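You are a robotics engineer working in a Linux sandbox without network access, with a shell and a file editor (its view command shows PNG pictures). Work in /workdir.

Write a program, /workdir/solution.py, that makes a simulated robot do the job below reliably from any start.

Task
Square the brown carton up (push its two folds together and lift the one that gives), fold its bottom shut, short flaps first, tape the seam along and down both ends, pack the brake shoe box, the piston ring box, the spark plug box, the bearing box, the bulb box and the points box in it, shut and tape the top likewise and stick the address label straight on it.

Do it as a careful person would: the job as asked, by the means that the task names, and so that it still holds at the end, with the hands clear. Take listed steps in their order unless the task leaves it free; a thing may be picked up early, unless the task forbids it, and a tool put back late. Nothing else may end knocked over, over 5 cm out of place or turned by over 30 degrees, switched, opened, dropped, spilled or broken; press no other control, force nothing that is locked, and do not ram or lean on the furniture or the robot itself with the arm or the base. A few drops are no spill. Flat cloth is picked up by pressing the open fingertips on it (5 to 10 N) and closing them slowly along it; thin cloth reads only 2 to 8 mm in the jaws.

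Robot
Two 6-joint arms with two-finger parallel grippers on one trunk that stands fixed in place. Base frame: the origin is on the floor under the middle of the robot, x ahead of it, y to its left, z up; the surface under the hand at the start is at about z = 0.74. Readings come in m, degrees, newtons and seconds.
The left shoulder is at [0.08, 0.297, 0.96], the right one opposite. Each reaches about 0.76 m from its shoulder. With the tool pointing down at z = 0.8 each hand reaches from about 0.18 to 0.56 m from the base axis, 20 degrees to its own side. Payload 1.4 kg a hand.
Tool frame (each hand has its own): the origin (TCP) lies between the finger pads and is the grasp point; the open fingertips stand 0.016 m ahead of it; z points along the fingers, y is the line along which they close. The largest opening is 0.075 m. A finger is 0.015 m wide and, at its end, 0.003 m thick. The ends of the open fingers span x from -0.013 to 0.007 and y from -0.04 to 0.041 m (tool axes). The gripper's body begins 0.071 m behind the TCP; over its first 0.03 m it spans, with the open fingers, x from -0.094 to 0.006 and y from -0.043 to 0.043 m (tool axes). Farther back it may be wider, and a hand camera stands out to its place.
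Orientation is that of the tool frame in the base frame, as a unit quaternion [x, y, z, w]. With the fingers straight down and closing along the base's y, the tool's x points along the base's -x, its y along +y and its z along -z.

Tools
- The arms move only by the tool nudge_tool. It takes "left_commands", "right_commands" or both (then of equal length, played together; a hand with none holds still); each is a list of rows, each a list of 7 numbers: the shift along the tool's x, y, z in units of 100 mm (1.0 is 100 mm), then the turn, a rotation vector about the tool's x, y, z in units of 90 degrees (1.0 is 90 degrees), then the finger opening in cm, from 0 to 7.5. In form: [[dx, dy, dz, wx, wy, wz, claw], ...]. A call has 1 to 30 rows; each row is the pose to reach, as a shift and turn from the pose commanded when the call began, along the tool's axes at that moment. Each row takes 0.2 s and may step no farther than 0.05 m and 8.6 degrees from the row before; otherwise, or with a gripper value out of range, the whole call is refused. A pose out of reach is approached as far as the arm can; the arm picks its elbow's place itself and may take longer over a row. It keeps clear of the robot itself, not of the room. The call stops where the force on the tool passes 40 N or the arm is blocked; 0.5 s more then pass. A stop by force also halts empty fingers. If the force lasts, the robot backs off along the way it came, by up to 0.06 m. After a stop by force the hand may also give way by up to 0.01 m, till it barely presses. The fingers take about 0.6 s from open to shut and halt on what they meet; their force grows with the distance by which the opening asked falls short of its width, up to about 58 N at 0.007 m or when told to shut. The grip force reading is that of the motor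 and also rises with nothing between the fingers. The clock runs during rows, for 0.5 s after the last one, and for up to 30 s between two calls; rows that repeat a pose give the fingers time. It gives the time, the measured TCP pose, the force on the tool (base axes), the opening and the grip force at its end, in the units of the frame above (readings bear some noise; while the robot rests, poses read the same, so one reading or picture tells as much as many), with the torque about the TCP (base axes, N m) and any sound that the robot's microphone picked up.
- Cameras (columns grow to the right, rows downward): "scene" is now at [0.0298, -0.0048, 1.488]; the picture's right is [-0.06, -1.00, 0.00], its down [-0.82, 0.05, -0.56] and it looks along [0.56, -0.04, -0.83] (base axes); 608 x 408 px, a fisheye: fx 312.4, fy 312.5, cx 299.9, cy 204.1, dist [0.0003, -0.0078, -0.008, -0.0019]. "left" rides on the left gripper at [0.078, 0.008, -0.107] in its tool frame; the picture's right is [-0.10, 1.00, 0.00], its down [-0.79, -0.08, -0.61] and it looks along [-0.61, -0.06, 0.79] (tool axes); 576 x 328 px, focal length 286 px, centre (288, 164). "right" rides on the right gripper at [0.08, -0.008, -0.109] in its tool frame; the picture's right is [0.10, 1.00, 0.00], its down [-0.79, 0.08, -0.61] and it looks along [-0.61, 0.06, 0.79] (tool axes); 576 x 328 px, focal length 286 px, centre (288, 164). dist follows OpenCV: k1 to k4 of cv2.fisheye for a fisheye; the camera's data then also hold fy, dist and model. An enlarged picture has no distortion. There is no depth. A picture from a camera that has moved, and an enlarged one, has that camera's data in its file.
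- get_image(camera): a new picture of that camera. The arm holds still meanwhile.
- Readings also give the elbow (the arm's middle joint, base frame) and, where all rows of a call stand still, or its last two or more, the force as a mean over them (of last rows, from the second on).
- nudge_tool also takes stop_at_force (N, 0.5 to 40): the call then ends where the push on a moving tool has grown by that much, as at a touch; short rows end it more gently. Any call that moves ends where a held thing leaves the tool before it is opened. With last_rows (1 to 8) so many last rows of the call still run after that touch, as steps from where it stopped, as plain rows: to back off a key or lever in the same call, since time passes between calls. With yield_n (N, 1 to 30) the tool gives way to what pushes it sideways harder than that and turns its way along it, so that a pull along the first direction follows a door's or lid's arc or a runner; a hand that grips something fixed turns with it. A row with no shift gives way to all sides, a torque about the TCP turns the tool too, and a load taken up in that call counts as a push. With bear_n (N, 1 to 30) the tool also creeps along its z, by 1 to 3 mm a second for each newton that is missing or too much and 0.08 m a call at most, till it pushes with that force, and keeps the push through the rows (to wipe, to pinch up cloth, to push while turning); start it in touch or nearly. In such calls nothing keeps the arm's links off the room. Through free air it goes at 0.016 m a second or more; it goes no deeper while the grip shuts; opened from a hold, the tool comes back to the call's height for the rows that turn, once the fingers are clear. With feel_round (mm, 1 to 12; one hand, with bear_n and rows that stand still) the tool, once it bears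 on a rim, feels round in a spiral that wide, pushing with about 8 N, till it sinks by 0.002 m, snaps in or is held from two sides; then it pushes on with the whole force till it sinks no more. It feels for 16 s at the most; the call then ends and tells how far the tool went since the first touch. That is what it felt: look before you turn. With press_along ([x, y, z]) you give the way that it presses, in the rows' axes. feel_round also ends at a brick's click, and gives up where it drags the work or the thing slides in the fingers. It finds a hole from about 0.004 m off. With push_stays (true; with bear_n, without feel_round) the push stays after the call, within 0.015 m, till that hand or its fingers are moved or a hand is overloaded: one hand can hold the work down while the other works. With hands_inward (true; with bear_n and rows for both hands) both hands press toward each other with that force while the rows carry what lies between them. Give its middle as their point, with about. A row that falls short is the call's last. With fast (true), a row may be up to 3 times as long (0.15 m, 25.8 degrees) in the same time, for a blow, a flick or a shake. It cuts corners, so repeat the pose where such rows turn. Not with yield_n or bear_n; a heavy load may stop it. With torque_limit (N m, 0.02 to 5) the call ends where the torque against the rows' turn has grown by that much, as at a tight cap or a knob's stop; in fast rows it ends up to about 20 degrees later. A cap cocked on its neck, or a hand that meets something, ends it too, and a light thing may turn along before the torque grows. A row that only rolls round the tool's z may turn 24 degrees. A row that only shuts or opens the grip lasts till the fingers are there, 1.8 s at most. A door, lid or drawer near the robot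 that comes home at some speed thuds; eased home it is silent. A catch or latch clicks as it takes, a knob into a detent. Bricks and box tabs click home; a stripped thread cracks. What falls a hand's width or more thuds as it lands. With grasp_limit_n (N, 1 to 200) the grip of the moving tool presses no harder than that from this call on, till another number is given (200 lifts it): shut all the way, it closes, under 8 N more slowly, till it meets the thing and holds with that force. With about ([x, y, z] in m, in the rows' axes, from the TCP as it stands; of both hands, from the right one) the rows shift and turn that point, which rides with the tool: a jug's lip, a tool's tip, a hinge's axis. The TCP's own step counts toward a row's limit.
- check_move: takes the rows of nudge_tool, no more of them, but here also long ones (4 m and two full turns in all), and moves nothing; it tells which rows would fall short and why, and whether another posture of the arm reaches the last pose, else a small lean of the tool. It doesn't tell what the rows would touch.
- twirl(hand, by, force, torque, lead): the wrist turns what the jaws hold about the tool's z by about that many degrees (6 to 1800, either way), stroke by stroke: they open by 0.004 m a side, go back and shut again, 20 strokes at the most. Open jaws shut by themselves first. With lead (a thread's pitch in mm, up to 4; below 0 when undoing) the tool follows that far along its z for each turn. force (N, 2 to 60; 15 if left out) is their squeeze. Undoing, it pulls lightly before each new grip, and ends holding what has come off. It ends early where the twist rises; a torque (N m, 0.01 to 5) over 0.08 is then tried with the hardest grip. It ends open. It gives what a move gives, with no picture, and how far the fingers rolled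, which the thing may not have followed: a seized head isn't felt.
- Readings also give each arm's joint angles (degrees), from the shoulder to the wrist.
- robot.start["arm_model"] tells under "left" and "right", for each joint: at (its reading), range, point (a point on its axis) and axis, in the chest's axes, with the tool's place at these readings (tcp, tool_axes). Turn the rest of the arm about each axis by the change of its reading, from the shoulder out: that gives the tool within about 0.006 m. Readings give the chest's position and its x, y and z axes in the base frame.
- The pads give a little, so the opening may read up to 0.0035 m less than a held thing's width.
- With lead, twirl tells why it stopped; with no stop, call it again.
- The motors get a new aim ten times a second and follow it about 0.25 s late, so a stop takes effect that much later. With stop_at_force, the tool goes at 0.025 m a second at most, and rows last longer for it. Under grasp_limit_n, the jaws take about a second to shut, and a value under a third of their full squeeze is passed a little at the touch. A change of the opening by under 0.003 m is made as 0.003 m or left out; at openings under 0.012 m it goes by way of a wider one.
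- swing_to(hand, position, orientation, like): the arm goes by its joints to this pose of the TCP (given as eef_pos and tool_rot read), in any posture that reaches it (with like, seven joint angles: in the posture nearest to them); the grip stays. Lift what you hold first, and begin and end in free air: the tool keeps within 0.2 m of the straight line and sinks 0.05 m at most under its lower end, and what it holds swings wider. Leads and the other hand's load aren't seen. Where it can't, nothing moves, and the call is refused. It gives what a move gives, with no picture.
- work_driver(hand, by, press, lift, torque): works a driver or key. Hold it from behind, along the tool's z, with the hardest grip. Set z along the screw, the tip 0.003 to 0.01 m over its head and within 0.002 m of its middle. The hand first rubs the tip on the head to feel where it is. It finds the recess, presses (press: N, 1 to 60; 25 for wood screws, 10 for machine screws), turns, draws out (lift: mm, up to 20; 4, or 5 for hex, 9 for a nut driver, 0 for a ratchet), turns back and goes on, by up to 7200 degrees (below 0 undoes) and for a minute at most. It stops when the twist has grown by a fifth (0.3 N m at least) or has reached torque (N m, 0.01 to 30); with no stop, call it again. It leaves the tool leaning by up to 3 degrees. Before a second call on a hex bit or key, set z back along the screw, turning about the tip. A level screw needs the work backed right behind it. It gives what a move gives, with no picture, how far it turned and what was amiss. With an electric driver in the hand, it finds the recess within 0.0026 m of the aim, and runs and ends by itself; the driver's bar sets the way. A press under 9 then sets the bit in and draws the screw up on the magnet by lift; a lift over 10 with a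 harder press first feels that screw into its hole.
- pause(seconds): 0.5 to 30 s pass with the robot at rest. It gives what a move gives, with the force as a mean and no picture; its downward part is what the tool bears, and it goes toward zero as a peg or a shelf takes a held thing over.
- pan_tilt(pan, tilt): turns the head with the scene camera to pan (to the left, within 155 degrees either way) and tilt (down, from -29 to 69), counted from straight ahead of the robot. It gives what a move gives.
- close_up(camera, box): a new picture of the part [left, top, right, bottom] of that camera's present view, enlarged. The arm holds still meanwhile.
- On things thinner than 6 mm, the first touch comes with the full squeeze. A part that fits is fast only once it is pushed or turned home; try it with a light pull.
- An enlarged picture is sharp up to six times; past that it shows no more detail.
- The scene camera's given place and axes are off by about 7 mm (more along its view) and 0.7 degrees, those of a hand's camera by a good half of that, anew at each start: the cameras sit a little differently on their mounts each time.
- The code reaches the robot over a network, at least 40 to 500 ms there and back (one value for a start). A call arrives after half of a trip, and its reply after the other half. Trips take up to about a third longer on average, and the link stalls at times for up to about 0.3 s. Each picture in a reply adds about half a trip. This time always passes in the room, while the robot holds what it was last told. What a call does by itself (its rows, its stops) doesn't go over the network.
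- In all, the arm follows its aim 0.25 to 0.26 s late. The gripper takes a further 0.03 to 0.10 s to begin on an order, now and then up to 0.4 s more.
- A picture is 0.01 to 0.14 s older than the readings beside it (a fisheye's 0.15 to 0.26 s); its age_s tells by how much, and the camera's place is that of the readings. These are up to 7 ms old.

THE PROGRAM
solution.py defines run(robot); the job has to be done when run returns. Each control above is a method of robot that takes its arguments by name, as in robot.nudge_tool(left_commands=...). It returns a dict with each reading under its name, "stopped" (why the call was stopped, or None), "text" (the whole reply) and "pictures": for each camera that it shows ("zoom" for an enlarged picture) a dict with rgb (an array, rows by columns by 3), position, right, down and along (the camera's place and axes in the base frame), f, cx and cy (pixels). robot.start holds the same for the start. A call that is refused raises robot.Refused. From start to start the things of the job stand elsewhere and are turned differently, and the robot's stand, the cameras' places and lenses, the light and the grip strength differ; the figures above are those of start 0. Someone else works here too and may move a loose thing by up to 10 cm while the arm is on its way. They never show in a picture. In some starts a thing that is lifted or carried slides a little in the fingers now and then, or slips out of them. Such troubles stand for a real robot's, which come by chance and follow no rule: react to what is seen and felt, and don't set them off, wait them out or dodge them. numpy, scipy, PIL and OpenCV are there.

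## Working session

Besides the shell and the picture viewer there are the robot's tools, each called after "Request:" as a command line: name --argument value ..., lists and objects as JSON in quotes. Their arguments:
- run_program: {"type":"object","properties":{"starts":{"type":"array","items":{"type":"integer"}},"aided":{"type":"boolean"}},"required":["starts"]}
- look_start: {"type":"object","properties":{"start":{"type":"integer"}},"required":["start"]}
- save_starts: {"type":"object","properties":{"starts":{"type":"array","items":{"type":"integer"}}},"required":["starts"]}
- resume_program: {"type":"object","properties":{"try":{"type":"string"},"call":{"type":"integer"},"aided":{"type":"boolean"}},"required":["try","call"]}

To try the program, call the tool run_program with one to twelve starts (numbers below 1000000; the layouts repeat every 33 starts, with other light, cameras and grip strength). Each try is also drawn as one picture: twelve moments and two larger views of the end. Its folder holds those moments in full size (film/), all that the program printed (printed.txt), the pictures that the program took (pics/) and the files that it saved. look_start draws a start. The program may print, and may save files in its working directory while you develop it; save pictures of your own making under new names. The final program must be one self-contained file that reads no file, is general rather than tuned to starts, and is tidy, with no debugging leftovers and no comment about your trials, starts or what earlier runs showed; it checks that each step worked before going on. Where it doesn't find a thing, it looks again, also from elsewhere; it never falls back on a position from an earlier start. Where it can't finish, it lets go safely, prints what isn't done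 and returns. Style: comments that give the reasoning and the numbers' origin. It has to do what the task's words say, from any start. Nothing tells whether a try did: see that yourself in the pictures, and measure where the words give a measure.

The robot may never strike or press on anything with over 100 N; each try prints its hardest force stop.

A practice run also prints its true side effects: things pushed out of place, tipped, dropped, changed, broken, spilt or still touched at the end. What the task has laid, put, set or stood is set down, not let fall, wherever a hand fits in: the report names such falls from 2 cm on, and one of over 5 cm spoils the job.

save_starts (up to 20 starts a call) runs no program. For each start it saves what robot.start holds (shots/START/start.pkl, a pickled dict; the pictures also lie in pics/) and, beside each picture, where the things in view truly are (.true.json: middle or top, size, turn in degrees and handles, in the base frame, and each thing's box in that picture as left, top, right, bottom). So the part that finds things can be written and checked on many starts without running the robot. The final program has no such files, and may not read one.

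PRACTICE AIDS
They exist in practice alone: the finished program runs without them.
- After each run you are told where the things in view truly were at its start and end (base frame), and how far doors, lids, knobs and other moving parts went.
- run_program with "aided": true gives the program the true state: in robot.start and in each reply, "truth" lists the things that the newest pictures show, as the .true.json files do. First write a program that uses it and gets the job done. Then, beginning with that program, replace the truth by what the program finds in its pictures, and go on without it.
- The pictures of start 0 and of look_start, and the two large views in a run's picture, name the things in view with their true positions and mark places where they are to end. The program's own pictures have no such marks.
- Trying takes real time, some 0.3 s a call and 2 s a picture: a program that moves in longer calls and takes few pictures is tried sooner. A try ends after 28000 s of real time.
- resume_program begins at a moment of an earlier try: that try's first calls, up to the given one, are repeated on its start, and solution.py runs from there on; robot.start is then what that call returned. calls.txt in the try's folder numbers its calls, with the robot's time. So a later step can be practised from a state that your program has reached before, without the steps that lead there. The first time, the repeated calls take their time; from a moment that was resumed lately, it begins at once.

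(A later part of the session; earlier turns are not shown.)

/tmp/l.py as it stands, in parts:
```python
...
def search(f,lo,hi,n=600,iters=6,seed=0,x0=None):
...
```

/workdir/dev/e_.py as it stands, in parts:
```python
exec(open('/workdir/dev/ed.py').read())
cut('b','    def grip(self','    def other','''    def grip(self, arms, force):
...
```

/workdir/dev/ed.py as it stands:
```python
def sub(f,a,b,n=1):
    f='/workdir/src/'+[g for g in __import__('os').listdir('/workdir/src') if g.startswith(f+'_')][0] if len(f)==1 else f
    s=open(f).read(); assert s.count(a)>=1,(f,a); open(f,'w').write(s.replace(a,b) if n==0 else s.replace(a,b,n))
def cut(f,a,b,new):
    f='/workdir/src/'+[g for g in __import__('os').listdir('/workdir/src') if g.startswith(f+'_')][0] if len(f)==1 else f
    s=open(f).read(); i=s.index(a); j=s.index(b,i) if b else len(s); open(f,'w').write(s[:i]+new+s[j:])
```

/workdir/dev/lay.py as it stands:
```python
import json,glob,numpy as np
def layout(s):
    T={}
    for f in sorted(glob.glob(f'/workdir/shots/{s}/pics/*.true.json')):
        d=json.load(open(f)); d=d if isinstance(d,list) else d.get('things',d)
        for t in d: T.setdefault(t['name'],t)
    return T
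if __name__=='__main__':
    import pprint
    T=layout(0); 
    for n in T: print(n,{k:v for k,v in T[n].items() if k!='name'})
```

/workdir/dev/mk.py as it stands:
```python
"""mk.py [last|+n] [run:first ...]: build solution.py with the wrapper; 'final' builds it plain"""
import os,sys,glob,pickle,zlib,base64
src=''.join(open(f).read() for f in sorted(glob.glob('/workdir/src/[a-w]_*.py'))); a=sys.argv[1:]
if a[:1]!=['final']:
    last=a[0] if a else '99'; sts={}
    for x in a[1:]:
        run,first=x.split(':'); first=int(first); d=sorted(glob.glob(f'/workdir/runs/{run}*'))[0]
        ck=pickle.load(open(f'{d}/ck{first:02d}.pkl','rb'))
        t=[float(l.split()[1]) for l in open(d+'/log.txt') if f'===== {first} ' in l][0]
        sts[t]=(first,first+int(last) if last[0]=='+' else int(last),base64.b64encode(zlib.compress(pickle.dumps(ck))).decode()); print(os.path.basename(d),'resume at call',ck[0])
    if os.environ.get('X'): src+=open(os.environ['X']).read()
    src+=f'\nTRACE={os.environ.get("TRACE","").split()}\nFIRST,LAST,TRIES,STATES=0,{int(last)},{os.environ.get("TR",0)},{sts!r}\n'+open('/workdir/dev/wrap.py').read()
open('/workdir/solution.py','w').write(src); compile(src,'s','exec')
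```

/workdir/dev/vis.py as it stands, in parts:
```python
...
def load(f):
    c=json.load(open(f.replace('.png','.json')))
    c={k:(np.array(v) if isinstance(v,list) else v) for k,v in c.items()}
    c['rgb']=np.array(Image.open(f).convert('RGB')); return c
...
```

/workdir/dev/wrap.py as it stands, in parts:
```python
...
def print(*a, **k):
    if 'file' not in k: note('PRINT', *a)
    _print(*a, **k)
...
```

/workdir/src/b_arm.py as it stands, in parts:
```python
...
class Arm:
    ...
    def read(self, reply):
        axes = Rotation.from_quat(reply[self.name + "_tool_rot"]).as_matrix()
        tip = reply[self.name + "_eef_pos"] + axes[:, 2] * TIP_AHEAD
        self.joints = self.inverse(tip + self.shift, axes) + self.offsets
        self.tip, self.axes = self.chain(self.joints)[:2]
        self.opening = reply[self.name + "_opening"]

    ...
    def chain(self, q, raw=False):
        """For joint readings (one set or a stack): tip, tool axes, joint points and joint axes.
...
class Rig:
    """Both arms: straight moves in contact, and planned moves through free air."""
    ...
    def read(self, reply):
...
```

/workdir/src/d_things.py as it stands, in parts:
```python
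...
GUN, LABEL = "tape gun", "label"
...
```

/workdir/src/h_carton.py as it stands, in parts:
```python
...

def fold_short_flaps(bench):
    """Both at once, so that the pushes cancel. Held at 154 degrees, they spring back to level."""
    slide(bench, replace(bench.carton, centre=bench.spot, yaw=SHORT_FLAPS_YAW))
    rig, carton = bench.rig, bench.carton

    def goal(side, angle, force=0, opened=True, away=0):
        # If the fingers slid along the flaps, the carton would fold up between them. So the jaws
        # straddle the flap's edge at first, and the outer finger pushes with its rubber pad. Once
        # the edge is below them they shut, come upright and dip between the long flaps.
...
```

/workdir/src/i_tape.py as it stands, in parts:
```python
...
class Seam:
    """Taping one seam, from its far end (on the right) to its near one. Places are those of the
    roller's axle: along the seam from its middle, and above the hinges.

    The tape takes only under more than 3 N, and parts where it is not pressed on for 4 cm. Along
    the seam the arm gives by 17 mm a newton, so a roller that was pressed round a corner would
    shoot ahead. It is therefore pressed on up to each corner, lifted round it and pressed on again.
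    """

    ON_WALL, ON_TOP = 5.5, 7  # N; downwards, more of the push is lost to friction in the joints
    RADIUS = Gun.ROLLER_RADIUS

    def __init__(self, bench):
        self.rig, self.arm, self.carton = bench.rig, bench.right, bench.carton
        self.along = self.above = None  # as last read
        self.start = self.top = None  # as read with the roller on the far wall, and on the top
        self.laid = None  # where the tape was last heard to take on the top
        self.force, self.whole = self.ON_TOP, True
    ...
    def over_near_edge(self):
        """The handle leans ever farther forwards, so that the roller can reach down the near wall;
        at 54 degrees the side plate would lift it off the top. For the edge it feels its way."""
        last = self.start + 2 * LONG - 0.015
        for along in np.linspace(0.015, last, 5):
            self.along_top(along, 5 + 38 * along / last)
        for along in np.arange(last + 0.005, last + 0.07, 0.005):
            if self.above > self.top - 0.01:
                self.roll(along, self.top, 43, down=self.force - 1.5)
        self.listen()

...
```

```bash
cd /workdir/dev; python - <<'E'
exec(open('/workdir/dev/ed.py').read())
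sub('i','ON_WALL, ON_TOP = 5.5, 7 ','ON_WALL, ON_TOP = 5.5, 8 ')
sub('i','down=self.force - 1.5','down=self.force - 2.5')
import glob,re
for f in sorted(glob.glob('/workdir/runs/0[6-9]*/log.txt')):
    L=open(f).read().split('\n'); last='';t0=0
    for i,l in enumerate(L):
        if ' > ' in l: last=l.split('> ')[1]; t0=float(l.split()[1])
        if '! stopped' in l and 'held thing left' in l and 'fold_short' not in last:
            nx=[x for x in L[i+1:i+3] if re.search(r' [lr] \[',x)]
            pv=[x for x in L[:i] if re.search(r' [lr] \[',x)][-1]
            print(f[14:25],l.split()[1],last,'+%.0fs'%(float(l.split()[1])-t0),re.search(r'row \d+',l)[0],'prev z',re.search(r'\[(.*?)\]',pv)[1].split()[-1], 'z',nx and re.search(r'\[(.*?)\]',nx[0])[1].split()[-1])
E
```

```text
082_start1/ 1299.7 take_box bearing box +21s row 3 prev z 0.8 z 0.849
083_start12 271.7 take_box bearing box +21s row 7 prev z 0.751 z 0.812
086_start35 1527.5 take_box brake shoe box +24s row 7 prev z 0.773 z 0.828
086_start40 714.1 lay_tape +7s row 29 prev z 0.838 z 1.133
086_start45 2659.0 slide_stroke +45s row 18 prev z 0.82 z 0.913
093_start35 1567.5 take_box brake shoe box +14s row 7 prev z 0.758 z 0.824
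093_start35 1960.3 take_gun True +31s row 7 prev z 0.748 z 0.854
093_start38 719.6 lay_tape +3s row 5 prev z 0.838 z 1.139
093_start40 612.5 lay_tape +47s row 8 prev z 0.952 z 1.135
099_start35 1440.5 take_box piston ring box +17s row 6 prev z 0.743 z 0.791
099_start47 166.8 take_box spark plug box +19s row 7 prev z 0.751 z 0.815
099_start47 321.1 take_box bearing box +20s row 7 prev z 0.746 z 0.804
```

```bash
cd /workdir/dev; for r in 086_start40 093_start38 093_start40 093_start35; do echo == $r; ./l $r | grep -B3 -A30 "! stopped.*(right hand): the held thing left" | grep "stopped in\|heard\|gun\|PRINT\|^[0-9]* [0-9.]* r " | grep -v "PRINT stopped" | cut -c1-140 | head -12; done
```

```text
== 086_start40
382 706.8 r [0.453 -0.439 0.838] e[-4 -3 -7] r1 o21.8 
384 714.1 ! stopped in row 29 (right hand): the held thing left the tool; the commanded pose is now the measured one heard: thud stopped in 
391 721.8 gun [0.81 -0.039 0.769] y-66 err [-16. 46. -51.] 179 tilt 51
391 721.8 > move_gun
391 721.8 > take_gun False
394 744.1 gun None
396 751.5 gun [0.87 -0.083 0.769] y141 err [44. 2. -51.] 26 tilt 51
396 751.5 PRINT the tape gun has moved; trying again
409 776.9 gun [0.871 -0.084 0.769] y141 err [45. 1. -51.] 26 tilt 51
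409 776.9 > move_gun
409 776.9 > take_gun False
411 795.9 gun [0.871 -0.084 0.769] y140 err [45. 1. -51.] 25 tilt 51
== 093_start38
337 716.6 r [0.391 -0.439 0.838] e[-5 -4 -5] r1 o21.8 
339 719.6 ! stopped in row 5 (right hand): the held thing left the tool; the commanded pose is now the measured one stopped in row 5 (right 
347 732.0 gun [0.4 -0.262 0.769] y-60 err [1. 0. 0.] 0
347 732.0 > take_gun True
349 737.9 gun [0.401 -0.264 0.769] y-60 err [2. -2. 0.] 0
350 739.5 r [0.365 -0.228 0.791] e[2 2 3] r1 o60.4 
351 740.7 r [0.363 -0.23 0.788] e[0 0 0] r1 o60.4 
352 742.6 r [0.362 -0.23 0.75] e[-1 0 2] r1 o60.4 
353 744.4 r [0.362 -0.231 0.748] e[-1 -1 0] r1 o21.8 
354 746.6 r [0.423 -0.415 0.836] e[-5 -5 -6] r1 o21.8 
357 753.4 held gun True [-1. -0. -0.] [-2. 1. 2.] 2 -1
363 767.3 r [0.555 -0.032 0.869] e[-1 2 -8] r1 o21.8 
== 093_start40
322 603.4 r [0.53 -0.064 0.901] e[-2 2 -12] r1 o21.8 
323 604.8 r [0.523 -0.081 0.927] e[-1 2 -11] r2 o21.8 
324 606.2 r [0.515 -0.098 0.952] e[0 3 -10] r1 o21.8 
326 612.5 ! stopped in row 8 (right hand): the held thing left the tool; the commanded pose is now the measured one heard: thud stopped in r
333 620.4 gun [0.772 -0.223 0.769] y128 err [179. -90. -293.] -22 tilt 90
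333 620.4 > move_gun
333 620.4 > take_gun False
334 634.6 ! stopped in row 22 (right hand): the force on the tool passed its limit at 40 N 
336 637.2 r [0.804 -0.276 0.854] e[-2 -1 -12] r1 o60.2 
342 644.5 gun [0.775 -0.222 0.769] y129 err [-0. -3. 0.] -0
342 644.5 > move_gun
342 644.5 > take_gun False
== 093_start35
937 1953.7 r [0.368 -0.268 0.788] e[-1 0 0] r1 o60.2 
938 1955.7 r [0.37 -0.267 0.749] e[1 1 1] r1 o60.2 
939 1957.7 r [0.37 -0.268 0.748] e[1 1 0] r1 o21.8 
940 1960.3 ! stopped in row 7 (right hand): the held thing left the tool; the commanded pose is now the measured one stopped in row 7 (right
940 1960.3 r [0.464 -0.445 0.854] e[0 0 0] r0 
948 1972.6 gun [0.395 -0.3 0.769] y-56 err [1. -4. 0.] 1
948 1972.6 > take_gun True
950 1979.1 gun None
952 1985.0 gun [0.395 -0.3 0.769] y-56 err [1. -4. 0.] 0
954 1992.0 r [0.358 -0.269 0.792] e[2 1 4] r1 o60.5 
955 1993.2 r [0.357 -0.269 0.788] e[1 1 0] r1 o60.5 
956 1995.2 r [0.356 -0.269 0.747] e[0 1 -1] r1 o60.5 
```

```bash
cd /workdir; sed -n '/    def route/,/^def apart/p' src/b_arm.py; ls runs/093_start40 | grep -v "jpg\|pkl"; cat dev/dry.py | head -70
```

```text
    def route(self, arm, start, end, things, opening):
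        """Postures from start to end that keep 2 cm off everything, or less near the two ends."""
        ends = np.array([start, end])
        tips, gaps = arm.chain(ends)[0], self.gaps(arm, ends, things, opening)

        def free(a, b):
            q = np.linspace(a, b, int(abs(b - a).max() / 2.5) + 2)
            needed = (gaps[:, None] - 0.003 + 0.2 * cdist(arm.chain(q)[0], tips)).min(-1)
            return (self.gaps(arm, q, things, opening) >= np.minimum(needed, 0.02)).all()

        if free(start, end):
            return [start, end]
        # Grow a random tree from either end, each node kept as the path that leads to it.
        trees = [[[start]], [[end]]]
        for k in range(2000):
            own, other = trees[k % 2], trees[1 - k % 2]
            path = own[self.random.integers(len(own))]
            q = np.clip(path[-1] + self.random.normal(0, 1, 6) * vec(9, 9, 9, 12, 12, 15),
                        JOINT_LOW, JOINT_HIGH)
            if not free(path[-1], q):
                continue
            own.append(path + [q])
            nearest = min(other, key=lambda p: norm(p[-1] - q))
            if free(q, nearest[-1]):
                path = (own[-1] + nearest[::-1])[::-1 if k % 2 else 1]
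                short, i = [start], 0
                while i < len(path) - 1:
                    i = next(j for j in range(len(path) - 1, i, -1)
                             if j == i + 1 or free(path[i], path[j]))
                    short.append(path[i])
                return short
        raise Trouble(f"no free way for the {arm.name} arm")

    def way(self, arm, goal, things):
        """One posture a row on the way to a goal, no part of the hand faster than 0.14 m/s."""
        start, end = arm.solve(arm.aim.tip, arm.aim.axes), arm.solve(goal.tip, goal.axes)
        route = self.route(arm, start, end, things, max(goal.jaws, arm.aim.jaws))
        postures = []
        for a, b in zip(route, route[1:]):
            swept = norm(np.diff(arm.spheres(np.linspace(a, b, 5))[..., :3], axis=0)).sum(0).max()
            count = int(max(swept / 0.028, abs(b - a).max() / 7)) + 1
            postures += list(np.linspace(a, b, count + 1)[1:])
        return postures

    def travel(self, goals, things):
        """Go to {arm: goal} through free air; both at once unless they would come near each other."""
        goals = {arm: arm.with_jaws(goal) for arm, goal in goals.items()}
        ways = {arm: self.way(arm, goal, things) for arm, goal in goals.items()}
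        count = max(map(len, ways.values())) + 1
        ways = {arm: way + way[-1:] * (count - len(way)) for arm, way in ways.items()}
        if len(ways) == 2:
            bodies = zip(*(arm.spheres(np.array(way)) for arm, way in ways.items()))
            if min(apart(a, b).min() for a, b in bodies) < 0.02:
                for arm, goal in goals.items():
                    self.travel({arm: goal}, things)
                return
        for arm, goal in goals.items():
            arm.aim, arm.trim = goal, np.zeros(3)
        self.send({arm: [arm.command(Goal(*arm.chain(q)[:2], arm.aim.jaws)) for q in way]
                   for arm, way in ways.items()})


def apart(spheres, others):
calls.txt
film
film.png
log.txt
pics
printed.txt
solution.py
exec(open('base.py').read())
from lay import layout
import traceback
STIFFNESS=STIFFNESS*1e6
def quat(R): return Rotation.from_matrix(R).as_quat()
class Robot:
    class Refused(Exception): pass
    def __init__(s):
        s.P={'left':(vec(.2994,.2535,.9553),DOWN,.075),'right':(vec(.272,-.022,.956),DOWN,.075)}; s.t=0; s.calls=0; s.pics=0; s.start=s.reply(); s.hook=None
    def reply(s):
        r=dict(stopped=None,text='heard: rip',t=s.t)
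        for h,(p,R,o) in s.P.items(): r[h+'_eef_pos']=p; r[h+'_tool_rot']=quat(R); r[h+'_opening']=o
        return r
    def pause(s,seconds): s.t+=seconds; return s.reply()
    def nudge_tool(s,left_commands=None,right_commands=None,**k):
        C={h:np.array(c) for h,c in(('left',left_commands),('right',right_commands)) if c}; P0=dict(s.P); s.calls+=1
        for i in range(len(next(iter(C.values())))):
            for h,c in C.items():
                p,R,_=P0[h]; n=(p+R@c[i,:3]*.1,R@turned(c[i,3:6]*90),c[i,6]/100)
                assert norm(n[0]-s.P[h][0])<.05 and norm(turn_between(n[1],s.P[h][1]))<8.6,(h,i,norm(n[0]-s.P[h][0]))
                s.P[h]=n[:2]+(max(n[2],W.get(h,0)),)
            s.t+=.2; s.hook(C)
        s.t+=.7; return s.reply()
W={}; LASTN=[0]
class FakeEyes:
    def __init__(s,rig): s.head={'position':vec(.03,0,1.488)}; s.edge,s.wall=EDGE,WALLY; s.card=lying((EDGE+.6,WALLY+.55),0,vec(.1,.2,.17))
    def seek(s,what,f,*a): robot.pics+=1; return f(*a)
    def balance(s): return True
    def room(s): return True
    def carton(s,g,o=()): return g[0] if bench.carton else TUBE
    def gun(s,near): return bench.items.get(GUN,GUN0)
    def held_gun(s,a,h): return h
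    def label(s,near,h,size=0):
        held=bench.right.load and bench.right.load.name==LABEL
        if held: s.taken=True
        taken=getattr(s,'taken',False)
        if h==LABEL_HEIGHT: return None if taken else LABEL0
        return Block(label_spot(bench.carton,0,0),rot(Z,bench.carton.yaw+90),LABEL_HALF) if taken and not held else None
    def boxes(s,names,c): return {n:BX[n] for n in names}
    def box(s,n,g,c): robot.pics+=1; return g
    def clutter(s,k): return [lying((EDGE+.22,WALLY+1.08+.1),0,vec(.18,.1,.025))]
    def fingertip(s,arm):
        robot.pics+=1
        class V:
            def remount(s,m): pass
            def project(s,t): return vec(0,0)
            def scale(s,t): return 1
        return V(),vec(0,0)
Eyes=FakeEyes
_lift,_lg,_sv,_cal,_pd,_tb,_tu=Bench.lift,Bench.let_go,Arm.solve,calibrate,Bench.put_down,take_box,turn_box
def lift(b,arm,load,f): LASTN[0]=load.name; W[arm.name]=load.width-.002; _lift(b,arm,load,f)
def let_go(b,arm,o): W.pop(arm.name,0); _lg(b,arm,o)
def put_down(b,arm,t): NOTE.append('>%.2f,%.2f'%tuple(t.centre[:2])); _pd(b,arm,t)
Bench.lift,Bench.let_go,Bench.put_down=lift,let_go,put_down
def calibrate(b):
    if not os.environ.get('C'): return
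    _cal(b)
    for a in b.arms: a.calibrate(np.zeros(6),np.zeros(3))
def take_box(b,arm,name,g): NOTE.append('%s:%s(%d,%d%s)'%(arm.name[0],name[:3],g.tilt,g.inset*1e3,',l%d,s%d'%(g.lean,g.skew) if g.lean or g.skew else '')); _tb(b,arm,name,g)
def turn_box(b,name):
    r=_tu(b,name); NOTE.append(('TURN ' if r else 'STUCK ')+name[:3]); return r
_tt=touch_table
def touch_table(b,a,x):
    r=_tt(b,a,x)
    if not r: NOTE.append('notouch')
    return r
def solve(s,tip,axes):
    q=_sv(s,tip,axes); t,a=s.chain(q)[:2]; l=norm(turn_between(a,axes))
    if l>M.get('lean',(2,))[0]: M['lean']=(round(l),s.name,tip.round(2).tolist(),'miss %.0f'%(norm(t-tip)*1e3))
    return q
```

```bash
cd /workdir/dev; sed -i "s/^    def held_gun(s,a,h): return h/&\n    def short_flaps_down(s,c): return True/; s/text='heard: rip'/text='heard: rip, snap' if getattr(s,'snap',0) else 'heard: rip'/" dry.py; tail -n +72 dry.py; Q=1 timeout 500 python dry.py 7 2>&1 | tail -20 | cut -c1-200
```

```text
Arm.solve=solve
_roll=Seam.roll
def roll(s,along,above,lean=0,forward=0,down=0,**k):
    _roll(s,along,above,lean,forward,down,**k)
    if forward==1.6 and above>0.009: s.along+=0.006
    if down and along>0.12: s.above-=0.015
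    if along>0.22: s.rig.heard.append('snap')
Seam.roll=roll
def hook(C):
    S={}
    for a in bench.arms:
        p,R,o=robot.P[a.name]; S[a]=a.spheres(a.inverse(p+R[:,2]*.016,R),round(o,3))
    G={'arms':apart(S[bench.left],S[bench.right]).min()}
    for a in bench.arms:
        if a.name in C:
            for n,t in [('wall',bench.fixtures[0])]+list(zip(('card','clutter'),bench.fixtures[1:]))+[('feeder',bench.feeder)]*bool(bench.feeder)+[(n[:3] if n!=GUN else 'gun',b) for n,t in bench.items.items() for b in t.blocks() if not(a.load and a.load.name==n or W.get(a.name) and n==LASTN[0])]:
                G[a.name[0]+n]=min(G.get(a.name[0]+n,9),t.gap(S[a]).min())
    for n,g in G.items():
        if g<M.get(n,.004 if n!='arms' else .01): M[n]=round(g,3)
STANDS=json.load(open('stands.json'))
quiet=os.environ.get('Q'); last=int(os.environ.get('N',99))
for st in map(int,sys.argv[1:]):
    T=layout(st); EDGE,WALLY=STANDS[str(st)]; t=T.get('brown carton')
    if t: TUBE=Tube(vec(*t['centre'][:2],0),t['yaw']+90,0)
    else: TUBE=Tube(vec(EDGE+.18,WALLY+.56,0),0,0)
    t=T.get('red tape gun',dict(centre=[EDGE+.212,WALLY+.225],yaw=5)); GUN0=Gun(vec(*t['centre'][:2],Gun.HEIGHT),rot(Z,t['yaw']))
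    t=T.get('address label',dict(centre=[EDGE+.29,WALLY+.1,.815],yaw=-90)); LABEL0=Block(vec(*t['centre']),rot(Z,t['yaw']+90),LABEL_HALF)
    BX={n:lying(T[n]['centre'],T[n]['yaw'],BOXES[n][1]/2) for n in BOXES}
    robot=Robot(); robot.hook=hook; bench=Bench(robot); W.clear(); print('== start',st,EDGE,WALLY)
    for k,(what,step) in enumerate(STEPS[:last]):
        if os.environ.get('B') and k>1:
            if k!=9: continue
            bench.carton=packing_place(bench)
        M={}; NOTE=[]; t0=time.time()
        try: step(bench)
        except Trouble as e: print('  ',what,'TROUBLE',e,NOTE); break
        if step in(make_room,pack): M={k:v for k,v in M.items() if k=='lean' or v<-.001}
        if step is not make_room: M={k:v for k,v in M.items() if not (step in(tape,return_gun) and k=='rgun' and v>-.006)}
        if not quiet or M or NOTE: print('  ',what,'t=%d calls=%d pics=%d cpu %.0f'%(robot.t,robot.calls,robot.pics,time.time()-t0) if not quiet else '',{k:(v if k=='lean' else float(v)) for k,v in M.items()},*NOTE)
== start 7 0.343 -0.583
   making room  {'lpoi': -0.012} l:pis(-2,22) >0.38,0.38 l:spa(-2,40) >0.40,0.29 l:poi(46,14) >0.55,0.33
   folding the long bottom flaps  {'arms': 0.005}
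   taping the bottom  {'arms': 0.007} >0.43,-0.35 >0.43,-0.35
   packing the boxes  {'lean': (13, 'left', [0.39, 0.1, 0.96], 'miss 0')} l:spa(20,22) l:bul(10,20) l:poi(20,18) l:bra(38,40) >0.44,0.29 l:bra(10,26) l:bea(0,20) l:pis(0,20)
   folding the long top flaps  {'arms': 0.005}
   taping the top  {'arms': 0.008} >0.43,-0.35
   sticking on the label  {'rfeeder': -0.036, 'lean': (8, 'right', [0.31, -0.04, 0.89], 'miss 0')}
   putting the tape gun back  {} >0.59,-0.35
```

```bash
cd /workdir/dev; cat > s_.py <<'E'
s=open('dry.py').read().replace("STANDS=json","""_way=Rig.way
def way(s,arm,goal,things):
    w=_way(s,arm,goal,things)
    if arm.load and arm.load.name==GUN:
        t,a=arm.chain(np.array(w))[:2]; c=t+a@arm.load.thing.centre
        print('   gun',len(w),' '.join('%.2f,%.2f,%.2f'%tuple(p) for p in c[np.linspace(0,len(w)-1,7).astype(int)]))
    return w
Rig.way=way
STANDS=json""")
exec(s)
E
N=7 Q=1 python s_.py 7 5 2 | grep "gun\|=="
```

```text
== start 7 0.343 -0.583
   gun 37 0.60,-0.34,0.85 0.65,-0.24,0.91 0.67,-0.13,0.98 0.65,-0.14,0.96 0.60,-0.21,0.91 0.53,-0.29,0.87 0.43,-0.35,0.84
   gun 28 0.43,-0.35,0.86 0.43,-0.37,0.94 0.41,-0.38,1.02 0.47,-0.32,1.01 0.55,-0.23,1.01 0.60,-0.16,1.03 0.63,-0.08,1.05
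   gun 29 0.30,0.10,1.09 0.30,0.03,1.12 0.32,-0.06,1.13 0.39,-0.12,1.06 0.43,-0.18,1.00 0.45,-0.26,0.92 0.43,-0.35,0.84
== start 5 0.293 -0.583
   gun 25 0.55,-0.36,0.86 0.57,-0.39,0.94 0.58,-0.40,0.99 0.55,-0.37,0.93 0.50,-0.35,0.89 0.44,-0.34,0.85 0.38,-0.33,0.84
   gun 24 0.40,-0.33,0.85 0.47,-0.34,0.87 0.53,-0.33,0.89 0.57,-0.26,0.91 0.60,-0.19,0.94 0.62,-0.12,0.99 0.60,-0.06,1.05
   gun 37 0.27,0.09,1.08 0.38,-0.01,1.07 0.45,-0.12,1.07 0.49,-0.22,1.08 0.51,-0.32,1.10 0.47,-0.32,0.94 0.38,-0.33,0.84
== start 2 0.343 -0.533
   gun 39 0.60,-0.29,0.85 0.64,-0.19,0.91 0.65,-0.07,0.98 0.63,-0.10,0.96 0.60,-0.19,0.91 0.53,-0.27,0.87 0.43,-0.35,0.84
   gun 28 0.43,-0.35,0.86 0.43,-0.37,0.94 0.41,-0.38,1.02 0.47,-0.32,1.01 0.55,-0.23,1.01 0.60,-0.16,1.03 0.63,-0.08,1.05
   gun 29 0.30,0.10,1.09 0.30,0.03,1.12 0.32,-0.06,1.13 0.39,-0.12,1.06 0.43,-0.18,1.00 0.45,-0.26,0.92 0.43,-0.35,0.84
```

```bash
cd /workdir/dev; python mk.py
```

```text
(no output)
```

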